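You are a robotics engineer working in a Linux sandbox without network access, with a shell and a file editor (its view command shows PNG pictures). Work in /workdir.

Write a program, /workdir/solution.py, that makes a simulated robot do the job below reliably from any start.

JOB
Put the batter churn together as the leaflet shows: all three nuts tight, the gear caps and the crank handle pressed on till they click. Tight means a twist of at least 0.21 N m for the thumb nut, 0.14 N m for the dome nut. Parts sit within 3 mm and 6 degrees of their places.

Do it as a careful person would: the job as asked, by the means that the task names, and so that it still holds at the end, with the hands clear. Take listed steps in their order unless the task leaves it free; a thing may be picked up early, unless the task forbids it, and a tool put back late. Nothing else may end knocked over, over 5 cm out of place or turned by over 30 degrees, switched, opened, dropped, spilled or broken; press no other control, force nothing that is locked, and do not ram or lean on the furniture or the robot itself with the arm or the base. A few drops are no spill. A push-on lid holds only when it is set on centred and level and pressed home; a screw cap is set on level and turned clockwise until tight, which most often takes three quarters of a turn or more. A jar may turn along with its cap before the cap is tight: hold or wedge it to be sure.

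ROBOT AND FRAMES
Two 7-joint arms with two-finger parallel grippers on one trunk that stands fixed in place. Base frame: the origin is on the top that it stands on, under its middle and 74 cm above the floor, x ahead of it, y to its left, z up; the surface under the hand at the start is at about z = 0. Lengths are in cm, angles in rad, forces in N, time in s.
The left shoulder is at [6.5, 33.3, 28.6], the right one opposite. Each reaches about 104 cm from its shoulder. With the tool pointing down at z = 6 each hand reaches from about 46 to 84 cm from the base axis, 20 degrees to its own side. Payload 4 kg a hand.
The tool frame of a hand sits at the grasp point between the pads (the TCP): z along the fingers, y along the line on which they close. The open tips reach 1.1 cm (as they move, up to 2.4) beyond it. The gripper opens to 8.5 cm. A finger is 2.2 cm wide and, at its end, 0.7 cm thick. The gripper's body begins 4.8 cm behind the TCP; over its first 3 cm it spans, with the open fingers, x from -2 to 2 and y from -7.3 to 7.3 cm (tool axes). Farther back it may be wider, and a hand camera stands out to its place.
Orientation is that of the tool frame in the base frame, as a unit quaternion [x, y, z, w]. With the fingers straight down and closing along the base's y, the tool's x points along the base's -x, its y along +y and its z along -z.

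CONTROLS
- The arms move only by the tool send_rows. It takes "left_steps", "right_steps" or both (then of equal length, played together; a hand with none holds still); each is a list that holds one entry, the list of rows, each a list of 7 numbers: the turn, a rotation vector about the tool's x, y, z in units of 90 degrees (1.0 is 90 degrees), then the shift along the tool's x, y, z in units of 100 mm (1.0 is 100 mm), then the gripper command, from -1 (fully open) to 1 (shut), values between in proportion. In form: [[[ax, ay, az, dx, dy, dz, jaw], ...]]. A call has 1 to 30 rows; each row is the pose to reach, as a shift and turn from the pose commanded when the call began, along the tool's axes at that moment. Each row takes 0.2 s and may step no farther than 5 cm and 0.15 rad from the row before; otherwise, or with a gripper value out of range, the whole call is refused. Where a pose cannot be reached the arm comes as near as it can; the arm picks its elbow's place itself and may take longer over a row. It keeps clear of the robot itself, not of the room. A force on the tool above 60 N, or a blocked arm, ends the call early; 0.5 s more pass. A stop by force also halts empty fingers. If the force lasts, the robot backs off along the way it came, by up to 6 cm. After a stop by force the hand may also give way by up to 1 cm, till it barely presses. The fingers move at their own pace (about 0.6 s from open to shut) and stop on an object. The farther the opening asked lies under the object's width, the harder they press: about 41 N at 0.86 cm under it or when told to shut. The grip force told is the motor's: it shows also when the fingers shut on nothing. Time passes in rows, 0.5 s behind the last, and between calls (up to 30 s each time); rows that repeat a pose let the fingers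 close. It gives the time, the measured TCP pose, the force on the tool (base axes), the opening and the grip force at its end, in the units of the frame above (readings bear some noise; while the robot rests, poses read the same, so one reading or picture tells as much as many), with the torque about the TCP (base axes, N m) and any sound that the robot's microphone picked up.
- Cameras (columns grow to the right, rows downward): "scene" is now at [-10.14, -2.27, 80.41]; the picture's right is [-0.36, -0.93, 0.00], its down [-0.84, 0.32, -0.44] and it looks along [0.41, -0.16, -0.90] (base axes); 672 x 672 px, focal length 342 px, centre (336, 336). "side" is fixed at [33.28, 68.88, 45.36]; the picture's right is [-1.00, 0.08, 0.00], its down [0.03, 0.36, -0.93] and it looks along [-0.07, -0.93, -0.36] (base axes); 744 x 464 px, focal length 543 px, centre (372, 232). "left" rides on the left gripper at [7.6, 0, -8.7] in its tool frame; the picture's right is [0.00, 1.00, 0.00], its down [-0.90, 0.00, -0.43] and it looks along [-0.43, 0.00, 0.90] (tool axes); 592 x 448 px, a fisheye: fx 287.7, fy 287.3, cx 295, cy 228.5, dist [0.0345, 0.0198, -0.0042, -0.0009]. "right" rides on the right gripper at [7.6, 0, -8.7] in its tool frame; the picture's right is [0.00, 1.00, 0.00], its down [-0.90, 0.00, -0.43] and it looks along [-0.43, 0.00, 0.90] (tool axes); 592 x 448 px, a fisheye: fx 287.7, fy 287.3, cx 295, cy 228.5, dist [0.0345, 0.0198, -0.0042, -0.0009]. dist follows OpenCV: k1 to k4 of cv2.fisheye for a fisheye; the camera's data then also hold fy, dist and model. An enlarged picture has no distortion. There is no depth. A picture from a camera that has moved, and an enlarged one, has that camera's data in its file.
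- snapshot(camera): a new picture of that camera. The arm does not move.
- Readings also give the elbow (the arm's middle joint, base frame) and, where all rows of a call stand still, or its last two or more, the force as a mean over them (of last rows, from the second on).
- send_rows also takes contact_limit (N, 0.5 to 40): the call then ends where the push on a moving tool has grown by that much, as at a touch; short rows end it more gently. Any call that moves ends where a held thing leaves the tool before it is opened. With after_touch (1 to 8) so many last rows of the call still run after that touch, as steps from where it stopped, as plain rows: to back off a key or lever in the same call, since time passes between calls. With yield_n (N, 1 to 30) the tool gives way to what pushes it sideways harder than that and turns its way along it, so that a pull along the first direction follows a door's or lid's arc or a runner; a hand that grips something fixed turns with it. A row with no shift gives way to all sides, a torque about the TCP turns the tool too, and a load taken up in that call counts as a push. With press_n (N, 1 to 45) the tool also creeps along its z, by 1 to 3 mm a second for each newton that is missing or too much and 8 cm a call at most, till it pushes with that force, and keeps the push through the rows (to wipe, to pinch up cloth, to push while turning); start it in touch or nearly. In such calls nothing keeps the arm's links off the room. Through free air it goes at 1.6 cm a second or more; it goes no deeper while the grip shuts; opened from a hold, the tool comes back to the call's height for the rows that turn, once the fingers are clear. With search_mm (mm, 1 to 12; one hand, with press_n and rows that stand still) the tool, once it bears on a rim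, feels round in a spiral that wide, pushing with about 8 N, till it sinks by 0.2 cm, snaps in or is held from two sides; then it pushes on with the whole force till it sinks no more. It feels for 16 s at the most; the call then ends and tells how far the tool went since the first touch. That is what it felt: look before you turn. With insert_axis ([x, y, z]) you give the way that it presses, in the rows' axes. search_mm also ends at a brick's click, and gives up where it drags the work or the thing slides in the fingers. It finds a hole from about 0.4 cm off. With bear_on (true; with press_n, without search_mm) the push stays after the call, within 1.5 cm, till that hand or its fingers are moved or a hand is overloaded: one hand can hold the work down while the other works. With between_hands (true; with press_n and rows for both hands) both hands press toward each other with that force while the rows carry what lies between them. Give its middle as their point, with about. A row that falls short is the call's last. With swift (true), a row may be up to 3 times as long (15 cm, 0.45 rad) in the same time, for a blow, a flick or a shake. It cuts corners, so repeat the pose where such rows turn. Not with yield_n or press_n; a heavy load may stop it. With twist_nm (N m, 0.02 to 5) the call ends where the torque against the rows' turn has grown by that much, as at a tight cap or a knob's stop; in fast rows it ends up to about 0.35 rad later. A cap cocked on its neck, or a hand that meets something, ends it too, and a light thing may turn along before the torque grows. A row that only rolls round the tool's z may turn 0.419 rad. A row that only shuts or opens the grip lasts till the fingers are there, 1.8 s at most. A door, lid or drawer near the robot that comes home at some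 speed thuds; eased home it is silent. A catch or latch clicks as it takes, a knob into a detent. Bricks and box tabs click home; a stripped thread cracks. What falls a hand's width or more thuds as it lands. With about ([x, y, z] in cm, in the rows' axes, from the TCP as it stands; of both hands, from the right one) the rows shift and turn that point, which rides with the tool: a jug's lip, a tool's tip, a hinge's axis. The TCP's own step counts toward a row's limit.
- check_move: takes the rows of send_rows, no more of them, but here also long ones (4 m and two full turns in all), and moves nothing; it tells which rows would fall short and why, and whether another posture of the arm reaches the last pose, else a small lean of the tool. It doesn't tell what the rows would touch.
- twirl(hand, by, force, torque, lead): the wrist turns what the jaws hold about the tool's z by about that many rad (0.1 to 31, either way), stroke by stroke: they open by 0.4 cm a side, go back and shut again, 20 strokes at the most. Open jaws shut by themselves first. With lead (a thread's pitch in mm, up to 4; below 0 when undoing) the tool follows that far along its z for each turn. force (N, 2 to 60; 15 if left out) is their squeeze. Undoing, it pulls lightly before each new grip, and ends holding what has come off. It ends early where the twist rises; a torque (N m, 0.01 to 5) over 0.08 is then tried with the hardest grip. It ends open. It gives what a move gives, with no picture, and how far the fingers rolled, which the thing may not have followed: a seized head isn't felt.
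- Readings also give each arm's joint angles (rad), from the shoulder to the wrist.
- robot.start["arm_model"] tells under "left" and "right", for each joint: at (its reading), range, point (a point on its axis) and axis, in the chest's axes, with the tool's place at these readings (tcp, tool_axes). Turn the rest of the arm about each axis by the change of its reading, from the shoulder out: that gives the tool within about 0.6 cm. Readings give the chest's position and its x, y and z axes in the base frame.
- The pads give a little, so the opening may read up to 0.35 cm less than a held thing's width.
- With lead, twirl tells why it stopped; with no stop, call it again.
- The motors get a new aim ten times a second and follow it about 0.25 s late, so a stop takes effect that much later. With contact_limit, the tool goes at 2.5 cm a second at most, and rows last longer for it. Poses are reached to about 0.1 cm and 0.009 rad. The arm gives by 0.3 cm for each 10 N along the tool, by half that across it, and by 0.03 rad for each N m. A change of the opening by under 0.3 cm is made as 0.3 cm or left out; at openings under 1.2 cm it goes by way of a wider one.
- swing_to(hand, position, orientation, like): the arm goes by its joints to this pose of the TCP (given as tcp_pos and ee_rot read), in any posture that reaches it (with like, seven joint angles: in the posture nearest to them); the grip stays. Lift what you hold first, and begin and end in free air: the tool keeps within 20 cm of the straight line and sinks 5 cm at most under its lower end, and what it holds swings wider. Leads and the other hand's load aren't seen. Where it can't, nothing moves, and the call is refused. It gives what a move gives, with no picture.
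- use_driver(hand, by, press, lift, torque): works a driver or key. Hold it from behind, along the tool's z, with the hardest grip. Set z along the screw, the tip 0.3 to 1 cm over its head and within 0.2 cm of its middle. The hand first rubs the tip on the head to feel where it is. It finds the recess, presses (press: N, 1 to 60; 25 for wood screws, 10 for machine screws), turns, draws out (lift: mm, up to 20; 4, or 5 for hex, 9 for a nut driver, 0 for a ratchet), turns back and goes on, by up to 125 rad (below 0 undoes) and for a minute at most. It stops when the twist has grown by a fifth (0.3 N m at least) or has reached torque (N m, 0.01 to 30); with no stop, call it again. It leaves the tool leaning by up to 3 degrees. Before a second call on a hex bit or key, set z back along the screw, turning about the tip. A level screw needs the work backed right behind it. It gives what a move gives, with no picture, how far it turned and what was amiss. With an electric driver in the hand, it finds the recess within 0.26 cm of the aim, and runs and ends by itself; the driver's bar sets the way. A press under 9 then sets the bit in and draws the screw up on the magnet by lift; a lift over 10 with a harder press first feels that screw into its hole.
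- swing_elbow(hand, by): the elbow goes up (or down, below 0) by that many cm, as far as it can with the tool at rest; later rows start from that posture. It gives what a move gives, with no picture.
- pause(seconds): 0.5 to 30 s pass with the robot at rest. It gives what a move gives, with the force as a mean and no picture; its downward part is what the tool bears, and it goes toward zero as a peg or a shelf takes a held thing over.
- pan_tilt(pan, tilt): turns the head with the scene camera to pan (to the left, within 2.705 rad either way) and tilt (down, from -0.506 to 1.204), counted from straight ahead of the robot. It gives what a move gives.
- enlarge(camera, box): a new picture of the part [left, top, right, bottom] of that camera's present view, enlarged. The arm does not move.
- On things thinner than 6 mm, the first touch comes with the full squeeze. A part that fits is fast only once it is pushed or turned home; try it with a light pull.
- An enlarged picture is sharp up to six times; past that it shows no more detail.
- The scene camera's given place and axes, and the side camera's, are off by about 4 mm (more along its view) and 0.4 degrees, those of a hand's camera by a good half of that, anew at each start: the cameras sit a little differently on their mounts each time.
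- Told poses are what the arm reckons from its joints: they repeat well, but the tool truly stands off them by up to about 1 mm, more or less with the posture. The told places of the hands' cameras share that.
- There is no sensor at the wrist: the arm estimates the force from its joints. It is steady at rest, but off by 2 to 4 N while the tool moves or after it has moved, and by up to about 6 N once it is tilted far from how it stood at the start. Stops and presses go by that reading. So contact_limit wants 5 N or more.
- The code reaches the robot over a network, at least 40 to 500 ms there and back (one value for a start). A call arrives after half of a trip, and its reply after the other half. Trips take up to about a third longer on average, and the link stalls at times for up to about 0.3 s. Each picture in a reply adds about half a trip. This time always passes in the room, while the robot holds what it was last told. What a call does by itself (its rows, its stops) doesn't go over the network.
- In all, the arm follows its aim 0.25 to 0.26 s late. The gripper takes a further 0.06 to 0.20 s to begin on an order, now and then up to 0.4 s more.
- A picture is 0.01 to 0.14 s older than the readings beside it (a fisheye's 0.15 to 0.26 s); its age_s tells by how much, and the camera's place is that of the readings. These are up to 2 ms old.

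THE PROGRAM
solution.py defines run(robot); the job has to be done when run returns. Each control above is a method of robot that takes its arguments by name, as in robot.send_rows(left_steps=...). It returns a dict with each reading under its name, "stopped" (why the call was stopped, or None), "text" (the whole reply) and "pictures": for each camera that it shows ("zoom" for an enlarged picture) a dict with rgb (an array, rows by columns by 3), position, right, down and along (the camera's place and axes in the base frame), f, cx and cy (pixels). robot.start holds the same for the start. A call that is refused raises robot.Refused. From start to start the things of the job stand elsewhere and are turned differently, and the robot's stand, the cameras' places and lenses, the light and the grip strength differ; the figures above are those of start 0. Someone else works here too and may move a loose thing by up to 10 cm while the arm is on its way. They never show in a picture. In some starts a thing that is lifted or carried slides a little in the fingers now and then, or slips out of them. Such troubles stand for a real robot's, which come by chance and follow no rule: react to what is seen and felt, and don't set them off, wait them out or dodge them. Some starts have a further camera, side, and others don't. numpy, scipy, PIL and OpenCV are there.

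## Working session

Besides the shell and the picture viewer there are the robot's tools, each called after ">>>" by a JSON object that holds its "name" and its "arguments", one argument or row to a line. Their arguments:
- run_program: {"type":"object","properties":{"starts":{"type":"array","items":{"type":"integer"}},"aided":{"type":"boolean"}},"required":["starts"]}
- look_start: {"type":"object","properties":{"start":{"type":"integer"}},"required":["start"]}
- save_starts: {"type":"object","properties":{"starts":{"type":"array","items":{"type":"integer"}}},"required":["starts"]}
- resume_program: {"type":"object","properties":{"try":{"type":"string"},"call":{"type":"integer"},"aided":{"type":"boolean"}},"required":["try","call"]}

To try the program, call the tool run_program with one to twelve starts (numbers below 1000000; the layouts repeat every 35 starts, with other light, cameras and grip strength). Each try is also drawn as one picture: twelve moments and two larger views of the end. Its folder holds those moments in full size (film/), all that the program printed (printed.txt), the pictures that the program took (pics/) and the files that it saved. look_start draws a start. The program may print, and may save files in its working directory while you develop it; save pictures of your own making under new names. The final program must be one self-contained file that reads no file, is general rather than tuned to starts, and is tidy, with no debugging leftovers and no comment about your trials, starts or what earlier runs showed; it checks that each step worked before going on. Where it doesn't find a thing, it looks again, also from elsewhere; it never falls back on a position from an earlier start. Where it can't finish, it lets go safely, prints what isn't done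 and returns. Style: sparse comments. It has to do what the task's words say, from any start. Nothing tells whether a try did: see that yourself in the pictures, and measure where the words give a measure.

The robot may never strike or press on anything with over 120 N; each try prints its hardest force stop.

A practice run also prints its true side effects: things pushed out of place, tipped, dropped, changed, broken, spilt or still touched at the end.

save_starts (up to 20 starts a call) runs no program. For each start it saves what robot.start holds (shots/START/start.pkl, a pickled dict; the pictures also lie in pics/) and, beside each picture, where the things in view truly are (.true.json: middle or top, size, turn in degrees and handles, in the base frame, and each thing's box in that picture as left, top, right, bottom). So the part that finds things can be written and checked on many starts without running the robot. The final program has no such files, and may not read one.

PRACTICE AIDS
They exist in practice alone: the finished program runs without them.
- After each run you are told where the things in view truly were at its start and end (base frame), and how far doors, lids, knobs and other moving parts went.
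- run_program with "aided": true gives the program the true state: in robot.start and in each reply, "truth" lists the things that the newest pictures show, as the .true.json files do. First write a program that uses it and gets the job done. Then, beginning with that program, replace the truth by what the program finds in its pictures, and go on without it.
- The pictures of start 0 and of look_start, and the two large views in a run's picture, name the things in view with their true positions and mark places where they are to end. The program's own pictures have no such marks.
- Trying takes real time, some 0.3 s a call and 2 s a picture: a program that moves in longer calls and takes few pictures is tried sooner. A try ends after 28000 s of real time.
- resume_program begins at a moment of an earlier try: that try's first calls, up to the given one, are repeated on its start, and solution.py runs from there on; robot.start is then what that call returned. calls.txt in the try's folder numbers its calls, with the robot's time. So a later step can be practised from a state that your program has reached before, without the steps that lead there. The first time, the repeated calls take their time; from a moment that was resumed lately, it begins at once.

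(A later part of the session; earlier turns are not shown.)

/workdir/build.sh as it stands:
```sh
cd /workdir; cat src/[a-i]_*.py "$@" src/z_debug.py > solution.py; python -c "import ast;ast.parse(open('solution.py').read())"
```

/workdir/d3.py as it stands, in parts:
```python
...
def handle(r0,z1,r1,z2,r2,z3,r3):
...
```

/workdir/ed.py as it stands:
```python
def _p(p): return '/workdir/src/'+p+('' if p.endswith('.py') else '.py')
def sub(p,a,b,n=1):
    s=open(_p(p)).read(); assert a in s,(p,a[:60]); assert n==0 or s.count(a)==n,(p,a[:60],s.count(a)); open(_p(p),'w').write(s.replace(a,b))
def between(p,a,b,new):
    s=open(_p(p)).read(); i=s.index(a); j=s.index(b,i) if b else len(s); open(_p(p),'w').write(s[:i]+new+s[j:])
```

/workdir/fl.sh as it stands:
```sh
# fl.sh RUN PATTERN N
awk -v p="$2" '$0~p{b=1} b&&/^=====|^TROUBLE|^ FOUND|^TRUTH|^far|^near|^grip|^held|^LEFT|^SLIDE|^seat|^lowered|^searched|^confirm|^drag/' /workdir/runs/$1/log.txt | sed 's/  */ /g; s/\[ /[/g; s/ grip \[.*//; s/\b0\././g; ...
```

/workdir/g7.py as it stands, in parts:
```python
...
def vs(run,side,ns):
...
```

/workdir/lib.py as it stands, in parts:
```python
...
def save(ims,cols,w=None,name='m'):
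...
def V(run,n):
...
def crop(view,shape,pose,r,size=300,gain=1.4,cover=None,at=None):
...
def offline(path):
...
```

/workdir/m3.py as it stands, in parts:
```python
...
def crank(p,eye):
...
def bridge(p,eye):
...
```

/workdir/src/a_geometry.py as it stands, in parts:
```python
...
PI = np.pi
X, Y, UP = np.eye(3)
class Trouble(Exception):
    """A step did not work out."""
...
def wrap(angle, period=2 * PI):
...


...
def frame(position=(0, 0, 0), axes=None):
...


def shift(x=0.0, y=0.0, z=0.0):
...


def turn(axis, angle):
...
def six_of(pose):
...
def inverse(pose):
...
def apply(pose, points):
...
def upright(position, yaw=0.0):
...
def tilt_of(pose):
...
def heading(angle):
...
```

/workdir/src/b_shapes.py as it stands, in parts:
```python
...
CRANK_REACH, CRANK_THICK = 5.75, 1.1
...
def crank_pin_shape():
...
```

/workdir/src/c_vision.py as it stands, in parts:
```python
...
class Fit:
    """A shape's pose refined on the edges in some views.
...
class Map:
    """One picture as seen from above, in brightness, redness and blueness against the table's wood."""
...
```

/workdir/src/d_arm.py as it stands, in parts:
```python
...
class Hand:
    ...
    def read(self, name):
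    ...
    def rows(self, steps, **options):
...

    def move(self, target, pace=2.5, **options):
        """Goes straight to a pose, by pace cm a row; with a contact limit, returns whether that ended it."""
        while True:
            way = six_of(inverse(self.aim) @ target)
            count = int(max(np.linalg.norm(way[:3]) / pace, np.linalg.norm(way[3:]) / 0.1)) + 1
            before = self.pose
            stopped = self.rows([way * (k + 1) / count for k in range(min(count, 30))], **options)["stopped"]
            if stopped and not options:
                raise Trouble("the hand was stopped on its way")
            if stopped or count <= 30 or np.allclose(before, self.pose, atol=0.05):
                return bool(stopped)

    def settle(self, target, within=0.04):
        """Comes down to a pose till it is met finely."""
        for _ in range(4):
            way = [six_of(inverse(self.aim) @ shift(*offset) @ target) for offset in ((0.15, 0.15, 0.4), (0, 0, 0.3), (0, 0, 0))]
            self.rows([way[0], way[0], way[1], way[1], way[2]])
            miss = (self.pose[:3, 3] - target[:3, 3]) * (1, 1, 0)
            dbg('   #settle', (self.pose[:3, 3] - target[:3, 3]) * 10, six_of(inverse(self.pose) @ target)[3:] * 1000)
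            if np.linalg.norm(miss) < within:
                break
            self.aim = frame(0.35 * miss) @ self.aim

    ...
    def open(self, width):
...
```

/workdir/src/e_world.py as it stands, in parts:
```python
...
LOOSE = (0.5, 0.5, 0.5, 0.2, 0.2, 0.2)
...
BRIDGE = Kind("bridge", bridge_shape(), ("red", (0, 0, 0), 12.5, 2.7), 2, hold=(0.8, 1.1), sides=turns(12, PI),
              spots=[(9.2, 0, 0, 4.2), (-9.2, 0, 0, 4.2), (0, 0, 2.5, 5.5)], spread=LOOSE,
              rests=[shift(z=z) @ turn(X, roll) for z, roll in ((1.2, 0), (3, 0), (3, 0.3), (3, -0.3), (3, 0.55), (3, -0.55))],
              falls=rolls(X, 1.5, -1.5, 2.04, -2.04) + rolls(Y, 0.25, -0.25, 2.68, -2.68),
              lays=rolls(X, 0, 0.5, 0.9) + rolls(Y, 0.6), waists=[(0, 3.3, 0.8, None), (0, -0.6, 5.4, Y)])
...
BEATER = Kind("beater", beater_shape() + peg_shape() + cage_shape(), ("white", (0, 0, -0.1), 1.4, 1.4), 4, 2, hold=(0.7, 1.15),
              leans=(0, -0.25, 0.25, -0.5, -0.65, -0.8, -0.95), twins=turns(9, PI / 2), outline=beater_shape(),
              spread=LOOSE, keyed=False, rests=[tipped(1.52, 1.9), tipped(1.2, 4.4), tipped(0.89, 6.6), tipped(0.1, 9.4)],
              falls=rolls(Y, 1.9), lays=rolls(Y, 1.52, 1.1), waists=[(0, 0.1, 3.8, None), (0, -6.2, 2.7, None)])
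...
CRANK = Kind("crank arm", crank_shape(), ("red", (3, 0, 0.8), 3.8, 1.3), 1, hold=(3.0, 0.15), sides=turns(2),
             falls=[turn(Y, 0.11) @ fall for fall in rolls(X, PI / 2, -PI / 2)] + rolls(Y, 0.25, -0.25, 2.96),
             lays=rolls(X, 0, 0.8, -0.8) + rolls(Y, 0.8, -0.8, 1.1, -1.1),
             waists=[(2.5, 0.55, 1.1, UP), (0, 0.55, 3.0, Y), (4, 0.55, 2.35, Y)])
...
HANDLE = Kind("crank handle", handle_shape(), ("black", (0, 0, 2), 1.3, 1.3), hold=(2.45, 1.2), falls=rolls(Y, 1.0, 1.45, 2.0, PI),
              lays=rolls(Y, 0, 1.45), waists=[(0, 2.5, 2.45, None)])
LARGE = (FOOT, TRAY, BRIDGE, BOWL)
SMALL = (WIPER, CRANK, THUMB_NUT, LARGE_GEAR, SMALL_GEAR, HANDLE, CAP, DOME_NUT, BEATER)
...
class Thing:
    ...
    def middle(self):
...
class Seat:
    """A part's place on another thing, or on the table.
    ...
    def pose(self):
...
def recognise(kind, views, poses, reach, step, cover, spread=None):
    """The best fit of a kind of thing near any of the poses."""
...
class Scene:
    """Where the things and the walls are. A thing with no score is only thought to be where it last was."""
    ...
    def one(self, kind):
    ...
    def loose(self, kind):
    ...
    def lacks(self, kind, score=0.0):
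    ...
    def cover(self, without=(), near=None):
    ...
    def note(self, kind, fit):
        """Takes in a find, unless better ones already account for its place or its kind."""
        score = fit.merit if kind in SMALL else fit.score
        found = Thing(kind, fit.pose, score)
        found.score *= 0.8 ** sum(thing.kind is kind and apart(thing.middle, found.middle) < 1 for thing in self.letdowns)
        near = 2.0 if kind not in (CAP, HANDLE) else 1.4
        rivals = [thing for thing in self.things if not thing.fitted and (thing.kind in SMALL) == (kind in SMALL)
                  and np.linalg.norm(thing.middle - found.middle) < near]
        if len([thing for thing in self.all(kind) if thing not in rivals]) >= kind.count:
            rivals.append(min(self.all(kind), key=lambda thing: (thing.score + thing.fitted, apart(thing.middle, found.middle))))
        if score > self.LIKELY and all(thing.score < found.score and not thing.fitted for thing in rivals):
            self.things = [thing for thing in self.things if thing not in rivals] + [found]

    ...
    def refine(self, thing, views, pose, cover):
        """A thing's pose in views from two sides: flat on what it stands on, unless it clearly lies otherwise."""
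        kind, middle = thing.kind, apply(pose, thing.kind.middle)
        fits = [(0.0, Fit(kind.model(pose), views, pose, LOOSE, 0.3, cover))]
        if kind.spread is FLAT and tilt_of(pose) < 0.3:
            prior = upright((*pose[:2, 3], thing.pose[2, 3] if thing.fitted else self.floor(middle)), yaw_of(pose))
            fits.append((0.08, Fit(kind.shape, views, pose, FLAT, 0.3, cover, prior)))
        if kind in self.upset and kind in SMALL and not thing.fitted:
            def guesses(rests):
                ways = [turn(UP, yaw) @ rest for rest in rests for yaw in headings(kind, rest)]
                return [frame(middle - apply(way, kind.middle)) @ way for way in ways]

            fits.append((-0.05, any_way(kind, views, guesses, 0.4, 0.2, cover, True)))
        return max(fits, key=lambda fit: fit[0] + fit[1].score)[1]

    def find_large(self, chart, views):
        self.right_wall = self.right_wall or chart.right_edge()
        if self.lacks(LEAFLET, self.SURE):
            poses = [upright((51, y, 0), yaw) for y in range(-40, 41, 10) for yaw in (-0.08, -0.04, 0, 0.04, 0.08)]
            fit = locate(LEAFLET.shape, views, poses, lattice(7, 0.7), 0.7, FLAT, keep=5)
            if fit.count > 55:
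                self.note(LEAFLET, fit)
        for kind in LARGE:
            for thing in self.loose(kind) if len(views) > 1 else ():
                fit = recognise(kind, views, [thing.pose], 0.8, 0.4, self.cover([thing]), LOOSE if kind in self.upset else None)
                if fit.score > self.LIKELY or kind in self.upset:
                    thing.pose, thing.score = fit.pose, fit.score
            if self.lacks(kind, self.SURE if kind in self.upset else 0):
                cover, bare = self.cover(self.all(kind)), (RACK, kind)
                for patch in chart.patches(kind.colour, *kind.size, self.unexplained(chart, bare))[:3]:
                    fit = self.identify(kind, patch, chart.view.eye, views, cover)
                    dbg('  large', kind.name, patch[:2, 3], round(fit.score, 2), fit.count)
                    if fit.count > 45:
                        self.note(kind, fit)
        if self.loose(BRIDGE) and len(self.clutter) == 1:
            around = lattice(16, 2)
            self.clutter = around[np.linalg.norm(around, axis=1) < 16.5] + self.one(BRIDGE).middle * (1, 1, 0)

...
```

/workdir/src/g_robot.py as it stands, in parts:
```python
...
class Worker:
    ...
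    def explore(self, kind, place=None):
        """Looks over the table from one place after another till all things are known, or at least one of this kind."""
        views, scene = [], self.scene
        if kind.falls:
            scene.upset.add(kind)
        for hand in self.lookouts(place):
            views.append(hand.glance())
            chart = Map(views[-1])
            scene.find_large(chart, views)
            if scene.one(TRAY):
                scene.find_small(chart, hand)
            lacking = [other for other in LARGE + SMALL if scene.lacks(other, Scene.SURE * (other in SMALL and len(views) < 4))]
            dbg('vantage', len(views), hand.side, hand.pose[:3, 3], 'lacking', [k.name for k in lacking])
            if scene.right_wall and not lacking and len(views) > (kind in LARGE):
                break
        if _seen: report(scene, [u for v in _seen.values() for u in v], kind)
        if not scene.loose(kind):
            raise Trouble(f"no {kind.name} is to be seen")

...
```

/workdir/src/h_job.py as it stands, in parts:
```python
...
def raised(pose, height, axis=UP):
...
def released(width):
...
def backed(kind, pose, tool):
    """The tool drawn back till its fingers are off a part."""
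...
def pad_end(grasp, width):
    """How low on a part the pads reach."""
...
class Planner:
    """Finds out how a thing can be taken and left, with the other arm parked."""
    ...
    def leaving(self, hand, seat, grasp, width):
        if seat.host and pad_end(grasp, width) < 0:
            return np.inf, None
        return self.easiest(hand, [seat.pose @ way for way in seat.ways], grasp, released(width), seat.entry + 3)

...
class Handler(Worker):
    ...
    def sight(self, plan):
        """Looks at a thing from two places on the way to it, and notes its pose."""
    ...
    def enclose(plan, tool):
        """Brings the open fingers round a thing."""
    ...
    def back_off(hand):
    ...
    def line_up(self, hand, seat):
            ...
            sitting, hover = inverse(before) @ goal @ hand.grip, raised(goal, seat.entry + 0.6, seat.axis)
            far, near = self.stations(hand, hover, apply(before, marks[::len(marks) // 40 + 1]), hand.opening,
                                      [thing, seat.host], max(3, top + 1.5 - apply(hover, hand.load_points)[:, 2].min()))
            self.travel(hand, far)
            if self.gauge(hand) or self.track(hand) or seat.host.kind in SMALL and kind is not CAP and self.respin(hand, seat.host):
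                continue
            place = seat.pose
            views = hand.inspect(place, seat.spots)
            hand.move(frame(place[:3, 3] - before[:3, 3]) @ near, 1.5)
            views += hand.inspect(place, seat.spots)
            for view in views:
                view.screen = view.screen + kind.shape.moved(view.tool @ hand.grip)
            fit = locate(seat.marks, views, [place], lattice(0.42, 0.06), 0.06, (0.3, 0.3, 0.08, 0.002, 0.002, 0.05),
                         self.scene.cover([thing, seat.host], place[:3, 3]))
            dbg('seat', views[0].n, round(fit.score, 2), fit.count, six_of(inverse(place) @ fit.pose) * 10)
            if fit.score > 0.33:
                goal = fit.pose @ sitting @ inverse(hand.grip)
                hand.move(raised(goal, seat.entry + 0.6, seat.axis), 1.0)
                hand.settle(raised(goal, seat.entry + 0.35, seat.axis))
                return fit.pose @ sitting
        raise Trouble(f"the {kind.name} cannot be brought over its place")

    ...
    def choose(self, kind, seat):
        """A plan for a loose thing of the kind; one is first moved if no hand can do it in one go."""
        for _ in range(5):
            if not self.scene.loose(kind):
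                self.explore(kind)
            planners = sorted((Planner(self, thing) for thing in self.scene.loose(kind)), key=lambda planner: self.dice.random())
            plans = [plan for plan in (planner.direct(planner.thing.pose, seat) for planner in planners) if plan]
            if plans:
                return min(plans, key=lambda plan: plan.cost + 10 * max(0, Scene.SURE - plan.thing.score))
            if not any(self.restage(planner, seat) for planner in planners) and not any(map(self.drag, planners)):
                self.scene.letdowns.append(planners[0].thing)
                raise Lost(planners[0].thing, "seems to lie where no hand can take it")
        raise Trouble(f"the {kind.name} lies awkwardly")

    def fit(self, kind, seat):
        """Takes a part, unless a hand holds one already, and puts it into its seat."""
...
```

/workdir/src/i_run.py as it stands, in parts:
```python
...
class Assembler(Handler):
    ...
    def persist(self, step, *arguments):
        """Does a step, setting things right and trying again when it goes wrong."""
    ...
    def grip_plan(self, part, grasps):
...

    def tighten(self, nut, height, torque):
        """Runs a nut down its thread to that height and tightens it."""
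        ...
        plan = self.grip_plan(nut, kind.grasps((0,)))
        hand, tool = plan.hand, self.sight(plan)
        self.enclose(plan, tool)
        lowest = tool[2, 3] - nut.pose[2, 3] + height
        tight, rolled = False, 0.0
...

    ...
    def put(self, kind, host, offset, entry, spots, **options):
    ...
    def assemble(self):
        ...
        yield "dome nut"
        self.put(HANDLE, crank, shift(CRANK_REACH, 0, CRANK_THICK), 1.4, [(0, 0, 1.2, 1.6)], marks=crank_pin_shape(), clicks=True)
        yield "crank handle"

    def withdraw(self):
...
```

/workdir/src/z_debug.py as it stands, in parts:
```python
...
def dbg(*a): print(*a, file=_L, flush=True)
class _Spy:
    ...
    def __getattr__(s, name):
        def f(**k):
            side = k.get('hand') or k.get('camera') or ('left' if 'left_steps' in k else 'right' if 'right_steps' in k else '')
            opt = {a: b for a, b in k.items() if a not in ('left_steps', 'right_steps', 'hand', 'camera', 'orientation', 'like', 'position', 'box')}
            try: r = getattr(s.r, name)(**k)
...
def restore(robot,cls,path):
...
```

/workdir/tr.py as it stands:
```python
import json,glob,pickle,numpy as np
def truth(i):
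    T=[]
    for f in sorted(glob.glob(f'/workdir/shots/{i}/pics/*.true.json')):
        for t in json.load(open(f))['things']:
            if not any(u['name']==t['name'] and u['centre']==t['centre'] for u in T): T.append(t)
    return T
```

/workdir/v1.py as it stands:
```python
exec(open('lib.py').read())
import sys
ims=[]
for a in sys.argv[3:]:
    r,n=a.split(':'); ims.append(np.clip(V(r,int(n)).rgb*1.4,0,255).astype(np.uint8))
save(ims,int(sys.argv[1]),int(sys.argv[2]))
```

View /workdir/pics/m.png

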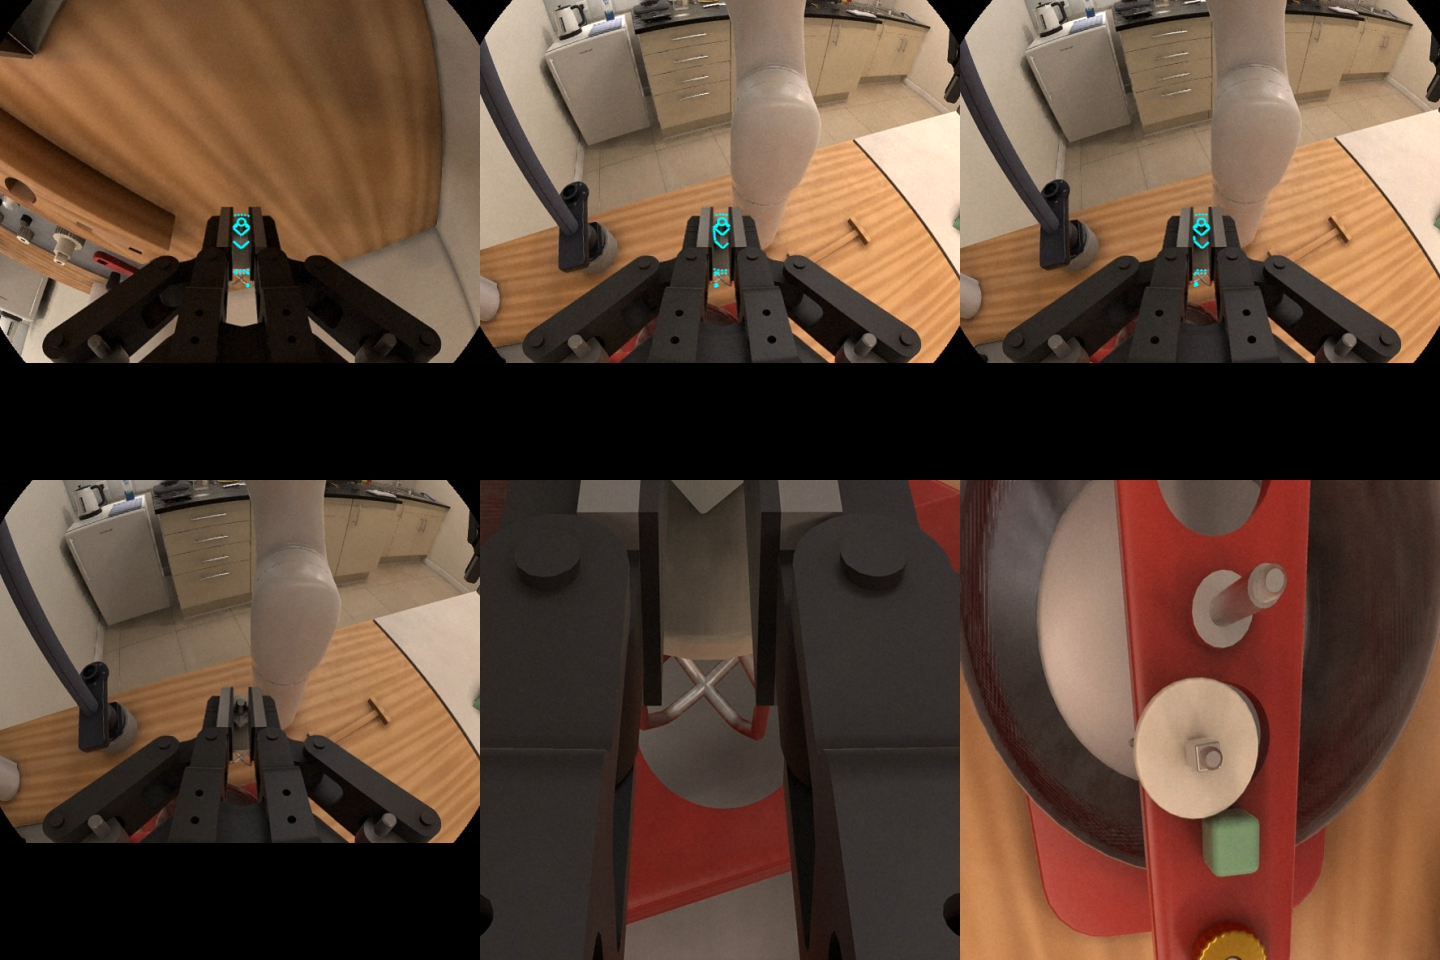

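```bash
cd /workdir && cat > g15.py <<'E'
exec(open('g7.py').read().split("if __name__")[0])
run='026_start81'; v=vs(run,'left',[139,140]); w=offline(run+'/ck_wiper2.pkl'); cover=w.scene.cover([],np.array([26,19,10]))
ims=[]
p=upright((26.53,18.93,12.34))@turn(Y,0.0)
f=recognise(BEATER,v,[p@turn(heading(k),t) for k in range(6) for t in (0,0.15)],0.6,0.2,cover,LOOSE); print(f.score,f.weakest,f.count,f.pose[:3,3],tilt_of(f.pose))
g=Fit(BEATER.outline,v,f.pose,LOOSE,0.3,cover); print(g.score,g.count,tilt_of(g.pose))
for x in v: ims.append(crop(x,BEATER.shape,f.pose,4,480,cover=cover,at=f.pose[:3,3]))
x=vs(run,'right',[138])[0]; ims.append(crop(x,BEATER.shape,f.pose,4,480,cover=cover,at=f.pose[:3,3]))
save(ims,3)
E
python g15.py; grep -A12 "===== beater" runs/026_start73/log.txt | grep "^=====\|^far\|^near"; grep -h "^near\|^=====" runs/026_start*/log.txt | awk '/^=====/{k=$2" "$3; sub(/ (left|right)/,"",k)} /^near/{s[k]=s[k]" "$3} END{for(k in s) print k":"s[k]}' | sed 's/ 0\./ ./g'
```

```text
0.6572251235690774 0.5896237458736149 376 [26.6  18.85 12.41] 0.006471137971353381
0.6886612756428147 226 0.007220168061432306
===== beater right 0.11 lean 0.0 [ 46.41 -40.76   6.61]
far beater 219 0.77 173 [-0.01  0.02 -0.07  0.01  0.    1.55]
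near 220 0.71 388 0.69 [ 46.47 -40.88   9.4 ] tilt 0.05
===== beater left 3.61 lean 1.1 [45.09  6.1   1.37]
far beater 231 0.58 412 [-0.26  0.04 -0.12  0.01 -0.01  1.41]
near 232 0.53 753 0.56 [47.8   5.95  1.88] tilt 1.483
stage beater: .59 .68 .6 .64 .64 .7 .72 .32 .67 .64 .62 .58 .55 .73
dome nut: .66 .84 .67 .93 .68 .82 .86 .87 .64 .48 .72
wiper: .7 .62 .6 .59 .65 .56 .58 .65 .72 .6 .74 .57 .5 .58 .74 .58 .64 .57 .68 .52 .52 .53
gear cap: .76 .83 .77 .8 .72 .62 .72 .92 .8 .77 .7 .94 .93 .81 .89 .92 .95 .9 .93 .62 .62
at wiper: .77 .75 .78 .78 .77 .79 .83 .74 .77 .71 .83 .71 .83 .67 .58 .58 .8 .65 .71 .7
at dome: .63 .89 .84 .75 .83 .91 .65 .6 .87 .89
crank handle: .72 .81 .67 .72 .73 .74 .75 .65 .73 .71
crank arm: .63 .56 .61 .62 .56 .64 .62 .6 .63 .64
small gear: .75 .65 .83 .82 .9 .62 .86 .8 .55 .5 .88 .61 .8 .59 .6 .9 .9 .86 .61 .72
thumb nut: .86 .8 .85 .92 .56 .55 .76 .82 .86 .81 .75 .86 .53 .57 .83 .65 .49 .7 .72 .84 .83 .65 .49
bridge: .52 .74 .73 .73 .65 .66 .73 .61 .48 .55 .52
large gear: .68 .81 .69 .8 .71 .84 .77 .48 .82 .69 .65 .86
at thumb: .8 .79 .8 .82 .82 .79 .81 .84 .5 .84 .85 .65 .58 .68 .78 .84 .51 .5 .71 .85 .7 .66
bowl: .66 .6 .73 .58 .75 .77 .8 .69 .67 .84 .54
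beater: .62 .56 .71 .53 .56 .58 .61 .58 .62 .58 .59 .41 .63 .62 .36 .65 .61 .62 .59 .64 .66 .58 .58 .64 .55 .59
```

View /workdir/pics/m.png

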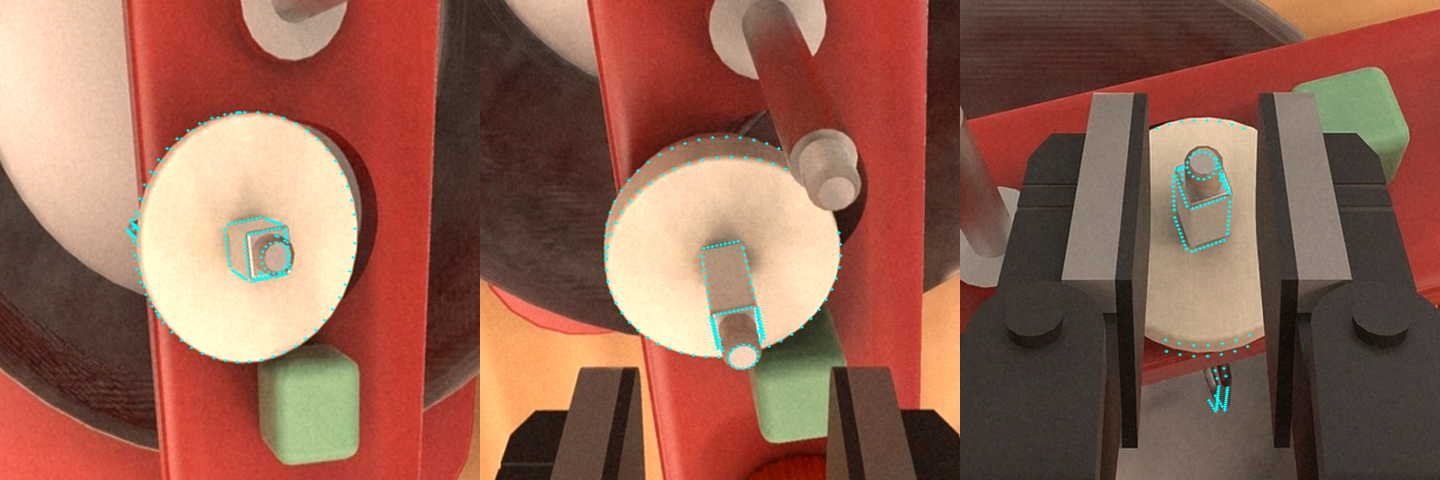

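```bash
cd /workdir && for s in 73 75 78 79 86 89 83; do echo "== $s"; grep "^=====\|^far\|^near\|^TROUBLE\|^TRUTH\|^ FOUND\|^grip" runs/026_start$s/log.txt | grep -B4 -A1 "^TROUBLE" | grep -v "^--" | sed 's/  */ /g; s/\[ /[/g; s/\b0\././g; s/, /,/g' | cut -c1-110; done
```

```text
== 73
TRUTH-MISS bowl [27.8 -40.5 3.7] .43 err [-18.35 -53.63 -.07] tilt 0/0 yaw 0/100.0
===== bowl left .45 lean .12 [27.85 -40.53 3.73]
far bowl 137 .19 144 [-.05 1. . . . . ]
TROUBLE the bowl is not where it was
TRUTH-MISS bowl [1.2 -15.8 3.8] .44 err [-45.01 -28.91 -.03] tilt 1/0 yaw 0/100.0
===== bowl left .6 lean .12 [1.19 -15.81 3.77]
far bowl 146 .07 144 [-.3 -.05 -.01 -. -. -. ]
TROUBLE the bowl is not where it was
 FOUND bowl [46.2 13.1 3.7] .79 err [.03 -.02 -.07] tilt 0/0 yaw -0/100.0
== 75
far gear cap 197 .92 68 [.32 .06 -.04 -. -. -. ]
near 198 .92 135 .91 [28.34 -42.69 .39] tilt .0
TRUTH 609 gear cap [28.3,-42.8,1.1] -87.0 0 -> [28.2,-48.1,1.1] -82.0 0
grip .0
TROUBLE the gear cap is not rightly in the fingers
 FOUND gear cap [28.2 -48.1 1. ] .91 err [.03 -. -.07] tilt 0/0 yaw -0/-82.0
== 78
TRUTH 95 steel mixing bowl [41.3,45.6,3.8] 86.0 0 -> [41.2,45.4,3.8] 85.0 0
grip .27
===== bridge left .92 lean .15 [16.78 54.71 4.04]
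far bridge 60 .48 342 [-1.07 .22 .55 .03 . .03]
TROUBLE the bridge has moved
===== bridge left 1.3 lean .2 [16.77 53.65 4.63]
== 79
near 167 .74 152 .76 [42.8 -61.08 7.92] tilt .009
grip 1.6
===== wiper left 1.32 lean .15 [40.05 66.33 5.34]
far wiper 174 .12 64 [-1.44 -.26 -. -. .01 . ]
TROUBLE the wiper is not where it was
 FOUND wiper [41. -55.8 5.3] .75 err [-.08 .03 -.02] tilt 0/0 yaw 106/-72.0
far beater 193 .7 436 [.18 .37 -.09 -. -.01 .14]
TRUTH 456 wire beater [55.0,-47.8,1.8] -93.0 88 -> [47.8,-49.4,1.7] -47.0 86
TRUTH 458 wire beater [47.8,-49.4,1.7] -47.0 86 -> [48.0,-49.6,1.6] -49.0 85
near 194 .41 859 .11 [52.26 -47.73 1.79] tilt 1.531
TROUBLE the beater is not where it was
 FOUND beater [48. -49.7 1.4] .74 err [-.01 -.08 -.21] tilt 84/85 yaw -51/-49.0
== 86
===== thumb nut right .34 lean .0 [25.19 -55.6 .95]
far thumb nut 104 .93 75 [-.04 .11 .12 -. -. -. ]
TRUTH 206 thumb nut [25.2,-55.5,1.0] -83.0 0 -> [26.6,-52.9,1.0] -83.0 0
near 105 .49 151 .05 [25.16 -55.5 .42] tilt .0
TROUBLE the thumb nut is not where it was
 FOUND thumb nut [24.3 -49.7 1. ] .89 err [-.07 .12 .01] tilt 7/0 yaw 60/-83.0
== 89
near 259 .72 192 .93 [26.32 -42.57 .36] tilt .0
grip 2.29
===== gear cap right 3.69 lean .2 [29.89 -49.47 .64]
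far gear cap 267 .28 71 [-.04 .63 .04 -. -. .25]
TROUBLE the gear cap is not where it was
 FOUND gear cap [29.8 -48.9 .7] .72 err [-.1 -.05 -.42] tilt 0/0 yaw 0/-107.0
TRUTH 800 crank arm [26.1,-18.1,16.8] -6.0 1 -> [26.2,-18.1,16.6] -7.0 7
===== dome nut right .44 lean .0 [35.09 -47.9 .91]
far dome nut 314 .33 84 [-.5 -.89 .01 -. . -.16]
near 315 .48 175 .29 [34.71 -48.81 .25] tilt .001
TROUBLE the dome nut is not where it was
 FOUND dome nut [34.7 -48.8 1. ] .69 
== 83
===== large gear left .32 lean .0 [33.66 -18.49 2.79]
far large gear 188 .88 226 [.13 -.16 -.09 -. .01 -.01]
TRUTH 595 large gear [33.5,-18.6,2.7] -91.0 0 -> [25.3,-18.1,2.7] -90.0 0
near 189 .48 420 .0 [33.5 -18.62 .44] tilt .002
TROUBLE the large gear is not where it was
 FOUND large gear [25.3 -18.1 2.7] .88 err [.02 .02 .01] tilt 0/0 yaw -90/-90.0
```

```bash
cd /workdir && grep -h "^ R tray\|^TRUTH-MISS\|^walls" runs/026_start*/log.txt | sed 's/  */ /g; s/\b0\././g' | cut -c1-90; for s in 70 73 75 78 79 86 87 89 81 74 83; do echo -n "$s: "; grep "^ R " runs/026_start$s/log.txt | sed 's/\[[^]]*\]//g; s/ err.*//; s/^ R //; s/ \+0\./ ./; s/[a-z]* \([a-z]\)/\1/' | tr '\n' ',' | cut -c1-250; echo; done | grep -o "^[0-9]*:\|[a-z]* \.[0-5][0-9]*" | tr '\n' ' '; grep -c "^vantage" runs/026_start*/log.txt | tr '\n' ' '
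```

```text
 R tray [ 28. -55.4 .9] .65 
walls (74.2614205389429, -77.8000000000001)
 R tray [ 29.3 -55.5 .7] .46 
TRUTH-MISS bowl [ 27.8 -40.5 3.7] .43 err [-18.35 -53.63 -.07] tilt 0/0 yaw 0/100.0
walls (74.18031411350313, -79.00000000000009)
TRUTH-MISS bowl [ 1.2 -15.8 3.8] .44 err [-45.01 -28.91 -.03] tilt 1/0 yaw 0/100.0
 R tray [ 27.2 -24.6 1.3] .73 
walls (74.23119190681979, -48.70000000000037)
 R tray [ 28.3 -48.9 .6] .52 
walls (68.61769703321048, -78.40000000000009)
 R tray [ 27.2 -16. 1. ] .72 
TRUTH-MISS bridge [16.8 54.7 4. ] .78 err [-.12 1.01 -1.26] tilt 4/0 yaw 99/-79.0
walls (68.64857828051596, -43.90000000000042)
 R tray [34.7 47.7 .9] .41 
TRUTH-MISS wiper [40.1 66.3 5.3] .44 err [ -1.05 122.13 .04] tilt 1/0 yaw 47/-72.0
walls (74.04223631629236, -77.2000000000001)
 R tray [ 24.3 -15.3 .9] .7 
walls (69.10585061476128, -44.50000000000041)
TRUTH-MISS beater [50.8 -1. 3. ] .41 err [-9.11 16.62 1.16] tilt 111/88 yaw -26/45.0
TRUTH-MISS beater [50.8 -1. 3. ] .41 err [ 22.19 -18.58 -8.94] tilt 111/119 yaw -26/-120.0
TRUTH-MISS beater [44.9 -1.1 1.4] .51 err [ 16.29 -18.69 -10.46] tilt 82/119 yaw 90/-120.0
TRUTH-MISS beater [20.9 1.7 2. ] .51 err [ -4.64 -17.19 -6.51] tilt 87/0 yaw 135/-96.0
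 R tray [ 30. -18. .7] .55 
walls (73.68559398624669, -49.00000000000037)
 R tray [ 29.1 -49.2 .6] .71 
walls (74.83312688530499, -73.90000000000013)
 R tray [ 24.5 -24. .9] .71 
walls (74.75228767857718, -49.00000000000037)
 R tray [32.9 47.5 .9] .42 
walls (74.53582717867195, -78.70000000000009)
70: foot .53 wiper .54 wiper .41 73: foot .53 tray .46 wiper .55 wiper .57 75: foot .59 tray .52 arm .59 wiper .54 78: wiper .58 wiper .56 79: foot .52 tray .41 86: wiper .57 87: arm .59 89: tray .42 bridge .58 81: 74: wiper .56 beater .59 83: tray .55 wiper .52 wiper .57 runs/026_start70/log.txt:8 runs/026_start73/log.txt:14 runs/026_start74/log.txt:6 runs/026_start75/log.txt:10 runs/026_start78/log.txt:3 runs/026_start79/log.txt:9 runs/026_start81/log.txt:40 runs/026_start83/log.txt:7 runs/026_start84/log.txt:0 runs/026_start86/log.txt:7 runs/026_start87/log.txt:5 runs/026_start89/log.txt:13 
```

```bash
cd /workdir && for s in 79 89 73; do grep "^  large\|^vantage\|CHECKPOINT calib" runs/026_start$s/log.txt | sed '/CHECKPOINT/q' | sed 's/  */ /g; s/\b0\././g; s/lacking.*//' | tr '\n' ';' | cut -c1-900; echo; done; python v1.py 3 480 026_start79:2 026_start89:2 026_start73:2
```

```text
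 large foot [ 30. -18.7] .81 201; large foot [17.4 15.5] .12 201; large tray [49.8 49.7] .06 107; large tray [49.8 4.7] .16 89; large tray [33.6 46.1] .41 96; large bridge [17.4 16.4] .65 268; large bowl [ 21.9 -44.8] .39 75; large bowl [44.4 6.5] .74 122; large bowl [23.7 46.1] .14 70;vantage 1 left [32.71 -.67 27.99] ;vantage 2 left [32.75 41.29 28. ] ;vantage 3 left [32.72 41.33 28.02] ;vantage 4 right [ 39.44 -22.65 27.98] ;vantage 5 left [27.69 60.38 28. ] ;vantage 6 right [ 47.06 -20.29 27.96] ;CHECKPOINT calib call 156 real 733;

 large foot [ 22.8 -17.8] .85 172; large tray [49.8 49.7] .05 79; large tray [31.8 45.2] .42 92; large tray [34.5 11.9] .1 132; large bridge [13.8 11.9] .78 270; large bowl [ 30. -47.5] .3 77; large bowl [34.5 8.3] .74 142; large bowl [23.7 46.1] .12 70;vantage 1 left [32.72 -.64 27.98] ;vantage 2 left [32.75 41.29 28.03] ;vantage 3 left [32.72 41.29 27.99] ;vantage 4 right [ 39.42 -22.65 28.05] ;vantage 5 left [27.8 60.46 27.99] ;vantage 6 right [ 47.11 -20.31 28. ] ;vantage 7 right [ 41.54 -57.28 28.01] ;vantage 8 right [ 41.46 -57.28 28.01] ;CHECKPOINT calib call 196 real 869;

 large foot [ 35.4 -18.7] .85 166; large tray [49.8 49.7] .07 100; large tray [30.9 45.2] .43 90; large tray [ 30. -52.9] .83 67; large bridge [17.4 13.7] .8 268; large bowl [ 28.2 -47.5] .43 76; large bowl [23.7 46.1] .17 70; large bowl [43.5 46.1] .13 95;vantage 1 left [32.76 -.64 27.94] ;vantage 2 right [ 39.45 -22.63 28. ] ;vantage 3 left [27.76 60.4 27.99] ;vantage 4 right [ 47.06 -20.27 27.98] ;vantage 5 right [ 41.47 -57.25 27.99] ;vantage 6 right [ 41.48 -57.29 28.01] ;vantage 7 left [32.8 24.74 27.97] ;vantage 8 right [ 27.78 -60.42 27.96] ;vantage 9 left [23.4 11.05 27.99] ;CHECKPOINT calib call 196 real 854;
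```

View /workdir/pics/m.png

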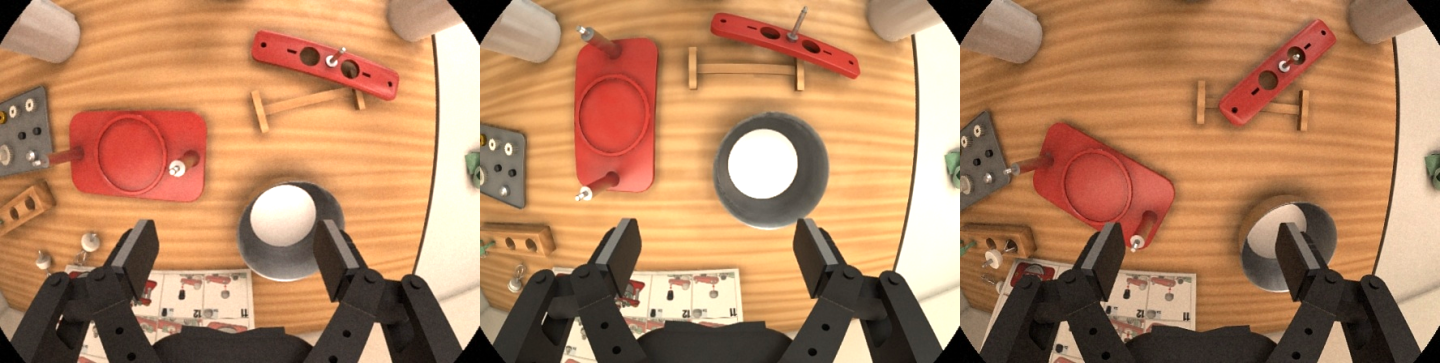

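```bash
cd /workdir && grep -n "STOP" runs/026_start81/log.txt | grep -v "touch\|twist" | sed 's/  */ /g' | cut -c1-260; cat > e10.py <<'E'
from ed import *
sub('e_world','score = fit.merit if kind in SMALL else fit.score','score = fit.merit if kind in SMALL + LARGE else fit.score')
sub('e_world','''                if fit.score > self.LIKELY or kind in self.upset:
                    thing.pose, thing.score = fit.pose, fit.score
            if self.lacks(kind, self.SURE if kind in self.upset else 0):
''','''                thing.pose, thing.score = fit.pose if fit.score > self.LIKELY else thing.pose, fit.merit
            if self.lacks(kind, self.SURE):
''')
sub('g_robot','Scene.SURE * (other in SMALL and len(views) < 4))]','Scene.SURE if len(views) < 4 else 0.3)]')
sub('e_world','''        return max(fits, key=lambda fit: fit[0] + fit[1].score)[1]
''','''        if max(fit.score for _, fit in fits) < self.SURE:
            leans = [pose @ turn(heading(k * PI / 3), 0.15) for k in range(6)]
            fits.append((-0.05, recognise(kind, views, [pose] + leans, 0.6, 0.2, cover, LOOSE)))
        return max(fits, key=lambda fit: fit[0] + fit[1].score)[1]
''')
sub('h_job','''        if seat.host and pad_end(grasp, width) < 0:
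            return np.inf, None
''','''        hides_seat = grasp[2, 0] > (0.6 if seat.entry > 3 else 0.9)
        if seat.host and (hides_seat or pad_end(grasp, width) < 0):
            return np.inf, None
''')
sub('h_job','''            planners = sorted((Planner(self, thing) for thing in self.scene.loose(kind)), key=lambda planner: self.dice.random())
''','''            things = sorted(self.scene.loose(kind), key=lambda thing: self.dice.random())
            in_seat = [thing for thing in things if np.linalg.norm(thing.pose[:3, 3] - seat.pose[:3, 3]) < 4]
            planners = [Planner(self, thing) for thing in in_seat or things]
''')
sub('i_run','''        hand, tool = plan.hand, self.sight(plan)
        self.enclose(plan, tool)
        lowest''','''        hand, tool = plan.hand, raised(self.sight(plan), 0.25)
        self.enclose(plan, tool)
        lowest''')
sub('i_run','''    def tighten(self''','''    def wind(self, crank, handle, bridge):
        """Turns the crank by its handle till it stands along the bridge."""
        def about_spindle(angle):
            return bridge.pose @ turn(UP, angle) @ inverse(bridge.pose)

        def askew():
            reach = apply(inverse(bridge.pose), handle.pose[:3, 3])
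            return wrap(np.arctan2(reach[1], reach[0]), PI)

        while abs(askew()) > 0.06:
            plan = self.grip_plan(handle, HANDLE.usual)
            hand, tool = plan.hand, self.sight(plan)
            dbg('wind', askew())
            self.enclose(plan, tool)
            hand.open(plan.width - 0.3)
            step = about_spindle(np.clip(-askew(), -0.6, 0.6) / 5)
            for _ in range(5):
                crank.pose, handle.pose = step @ crank.pose, step @ handle.pose
                tool = frame(apply(step, tool[:3, 3]), tool[:3, :3])
                hand.way_back = backed(HANDLE, handle.pose, tool), released(plan.width)
                if hand.move(tool, 0.3, contact_limit=12):
                    raise Trouble("the crank does not turn")
            self.back_off(hand)

    def tighten(self''')
sub('i_run','''        self.put(HANDLE, crank, shift(CRANK_REACH, 0, CRANK_THICK), 1.4, [(0, 0, 1.2, 1.6)], marks=crank_pin_shape(), clicks=True)
        yield "crank handle"
''','''        handle = self.put(HANDLE, crank, shift(CRANK_REACH, 0, CRANK_THICK), 1.4, [(0, 0, 1.2, 1.6)],
                          marks=crank_pin_shape(), clicks=True)
        self.persist(self.wind, crank, handle, bridge)
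        yield "crank handle"
''')
E
python e10.py; cat src/x_job.py
```

```text
651: #608 t1810 l send_ 2r j1.00 [25.77, 17.95, 26.53] F [-1.2, 1.1, 2.5] w 0.66 34.4 STOP row 2 (left hand): the force on the tool passed its limit at 78 N (the readings are from after the stop); the commanded pose is now the measured one stops so far: 1, the
760: #707 t2143 l send_ 6r j1.00 [26.21, 19.82, 26.6] F [-0.8, -0.2, 0.4] w 1.01 34.5 STOP row 6 (left hand): the force on the tool passed its limit at 69 N (the readings are from after the stop); the commanded pose is now the measured one stops so far: 2, the
1024: #904 t2646 l swing [32.31, 18.65, 25.71] F [-1.0, -0.4, 0.0] w 0.0 26.3 STOP stopped (left hand): the held thing left the tool; the commanded pose is now the measured one stops so far: 2, the hardest at 78 N
def screw(w,torque):
    def f(hand, goal, seat):
        r=w.lower(hand, goal, 0.3, 0.08,6)
        dbg('touch', r, hand.joints)
        for k in range(5):
            rep=hand.call('twirl', hand=hand.side, by=31.0, force=15, torque=torque, lead=1.5)
            dbg('h', hand.pose[2,3]-goal[2,3], hand.joints, {k:v for k,v in rep.items() if not k.startswith(('left','right','chest','head','text','pictures','truth'))})
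            if rep['stopped']: break
    return f
def press(w):
    def f(hand, goal, seat):
        r=w.insert(hand, goal, seat.entry)
        for force in (12,20,30):
            hand.heard=''
            rep=hand.rows([np.zeros(6)]*10,press_n=force,insert_axis=(-hand.pose[2,:3]).tolist())
            dbg('pressed',force,hand.pose[2,3]-goal[2,3],'click' in hand.heard)
            if 'click' in hand.heard: break
    return f
def run(robot):
    w=restore(robot,Handler,'015_start0/ck_beater1.pkl')
    w.scene.clutter=apply(upright((18.4,11.5,0),np.radians(-150)),Shape(0.5).slab(oblong(12,4),0,2).cloud)
    bridge=w.scene.one(BRIDGE); beaters=[t for t in w.scene.all(BEATER) if t.fitted]
    for s in (-1,):
        beaters.append(w.fit(BEATER,Seat(bridge,shift(s*BEATER_X),8.85,[(0,0,0,3.2)])))
        checkpoint(w,f'beater{s}')
    for s,b in enumerate(beaters):
        w.fit(SMALL_GEAR,Seat(b,shift(z=GEAR_Z),2.45,[(0,0,1.2,2.8)]))
        checkpoint(w,f'gear{s}')
    for s,b in enumerate(beaters):
        w.fit(CAP,Seat(b,shift(z=CAP_Z),0.65,[(0,0,0.3,1.8)]),press(w))
        checkpoint(w,f'cap{s}')
    gear=w.fit(LARGE_GEAR,Seat(bridge,shift(z=GEAR_Z),5.5,[(0,0,4.5,2.5),(0,0,0,2.5)]))
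    checkpoint(w,'large')
    crank=w.fit(CRANK,Seat(gear,shift(z=CRANK_Z-GEAR_Z),2.1,[(0,0,0.5,3.2)],ways=turns(4)))
    checkpoint(w,'crank')
    w.fit(DOME_NUT,Seat(bridge,shift(z=DOME_Z),0.9,[(0,0,0.4,1.8)]),screw(w,0.2),(0,))
    checkpoint(w,'dome')
    w.fit(HANDLE,Seat(crank,shift(CRANK_REACH,0,CRANK_THICK),1.4,[(0,0,0.7,2.0)]),press(w))
    checkpoint(w,'handle')
```

```bash
cd /workdir && cat > e10.py <<'E'
from ed import *
import re
between('i_run','        def about_spindle','            self.enclose(plan, tool)\n            hand.open(plan.width - 0.3)','''        for _ in range(5):
            plan = self.grip_plan(handle, HANDLE.usual)
            hand, tool = plan.hand, self.sight(plan)
            reach = apply(inverse(bridge.pose), handle.pose[:3, 3])
            askew = wrap(np.arctan2(reach[1], reach[0]), PI)
            dbg('wind', round(askew, 3), reach)
            if abs(askew) < 0.06:
                return
''')
sub('i_run','step = about_spindle(np.clip(-askew(), -0.6, 0.6) / 5)','step = bridge.pose @ turn(UP, np.clip(-askew, -0.6, 0.6) / 5) @ inverse(bridge.pose)')
sub('i_run','''                if hand.move(tool, 0.3, contact_limit=12):
                    raise Trouble("the crank does not turn")
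            self.back_off(hand)
''','''                hand.move(tool, 0.3)
            self.back_off(hand)
        raise Trouble("the crank stays askew")
''')
between('d_arm','    def move(self','    def settle','''    def move(self, target, pace=2.5, touch=None):
        """Goes straight to a pose, by pace cm a row; given a force to feel for, returns whether that ended it."""
        while True:
            way = six_of(inverse(self.aim) @ target)
            count = int(max(np.linalg.norm(way[:3]) / pace, np.linalg.norm(way[3:]) / 0.1)) + 1
            before = self.pose
            stopped = self.rows([way * (k + 1) / count for k in range(min(count, 30))], contact_limit=touch or 18)["stopped"]
            if stopped and not touch:
                raise Trouble("the hand has run into something")
            if stopped or count <= 30 or np.allclose(before, self.pose, atol=0.05):
                return bool(stopped)

''')
sub('h_job','contact_limit=','touch=',0)
sub('h_job','near, 1.5)','near)')
sub('h_job','seat.entry + 0.6, seat.axis), 1.0)','seat.entry + 0.6, seat.axis))')
E
python e10.py; grep -n "\.move(" src/[d-i]*.py | cut -c1-150; sed -i "s/opt = {a: b for a, b in k.items() if a not in (/opt = {a: b for a, b in k.items() if b != 18 and a not in (/" src/z_debug.py; cat > x_wind.py <<'E'
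def run(robot):
    w=restore(robot,Assembler,'026_start70/ck_crankhandle1.pkl')
    w.persist(w.wind,w.scene.one(CRANK),w.scene.one(HANDLE),w.scene.one(BRIDGE)); w.withdraw()
E
grep CHECKPOINT runs/026_start70/log.txt | tail -3
```

```text
src/g_robot.py:62:                hand.move(shift(32 - hand.pose[0, 3]) @ hand.pose)
src/h_job.py:147:            hand.move(frame(fit.pose[:3, 3] - expected[:3, 3]) @ near)
src/h_job.py:164:        hand.move(backed(thing.kind, thing.pose, tool))
src/h_job.py:166:        if hand.move(tool, 0.4, touch=9):
src/h_job.py:174:        hand.move(pose @ shift(z=-1), 0.8)
src/h_job.py:189:        if rise and hand.move(raised(hand.aim, rise), 0.5, touch=20):
src/h_job.py:281:            hand.move(frame(place[:3, 3] - before[:3, 3]) @ near)
src/h_job.py:290:                hand.move(raised(goal, seat.entry + 0.6, seat.axis))
src/h_job.py:298:        return hand.pose[2, 3] > goal[2, 3] + height + 0.05 and hand.move(raised(goal, height, axis), pace, touch=limit)
src/h_job.py:404:                hand.move(raised(tool, 1.0))
src/h_job.py:408:                hand.move(raised(hand.aim, 4), 0.8)
src/i_run.py:80:                hand.move(tool, 0.3)
src/i_run.py:98:                hand.move(raised(hand.pose, lowest - hand.pose[2, 3] + 0.1))
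CHECKPOINT tight1d call 747 real 3308
CHECKPOINT crankhandle1 call 786 real 3464
CHECKPOINT end call 789 real 3473
```

```bash
cd /workdir && cat >> src/x_chaos.py <<'E'
_SI=Seat.__init__
def _si(s,*a,**k):
    _SI(s,*a,**k)
    if len(s.ways)==2 and _C['rng'].random()<0.6: s.ways=[w@turn(UP,PI/2) for w in s.ways]; dbg('TRUTH CHAOS crank across')
Seat.__init__=_si
E
sh build.sh src/x_chaos.py; cat > t1.py <<'E'
exec(open('lib.py').read())
import time
def dbg(*a): print(*a)
for s in (79,89,73):
    w=offline(f'026_start{s}/ck_calib.pkl'); sc=Scene(); v=V(f'026_start{s}',2); t=time.time(); sc.find_large(Map(v),[v]); print([(t.kind.name,round(t.score,2),t.middle.round()) for t in sc.things],time.time()-t)
E
python t1.py | grep -v "^  large"
```

```text
[('foot', np.float64(0.79), array([ 30., -19.,   6.])), ('bridge', np.float64(0.63), array([17., 15.,  5.])), ('bowl', np.float64(0.72), array([43.,  7.,  4.]))] 2.2032604217529297
[('foot', np.float64(0.8), array([ 23., -18.,   6.])), ('bridge', np.float64(0.76), array([12., 12.,  4.])), ('bowl', np.float64(0.71), array([34.,  7.,  4.]))] 1.9134001731872559
[('foot', np.float64(0.83), array([ 36., -19.,   6.])), ('tray', np.float64(0.54), array([ 29., -55.,   1.])), ('bridge', np.float64(0.75), array([17., 14.,  4.])), ('bowl', np.float64(0.44), array([ 28., -41.,   4.]))] 1.803175687789917
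```

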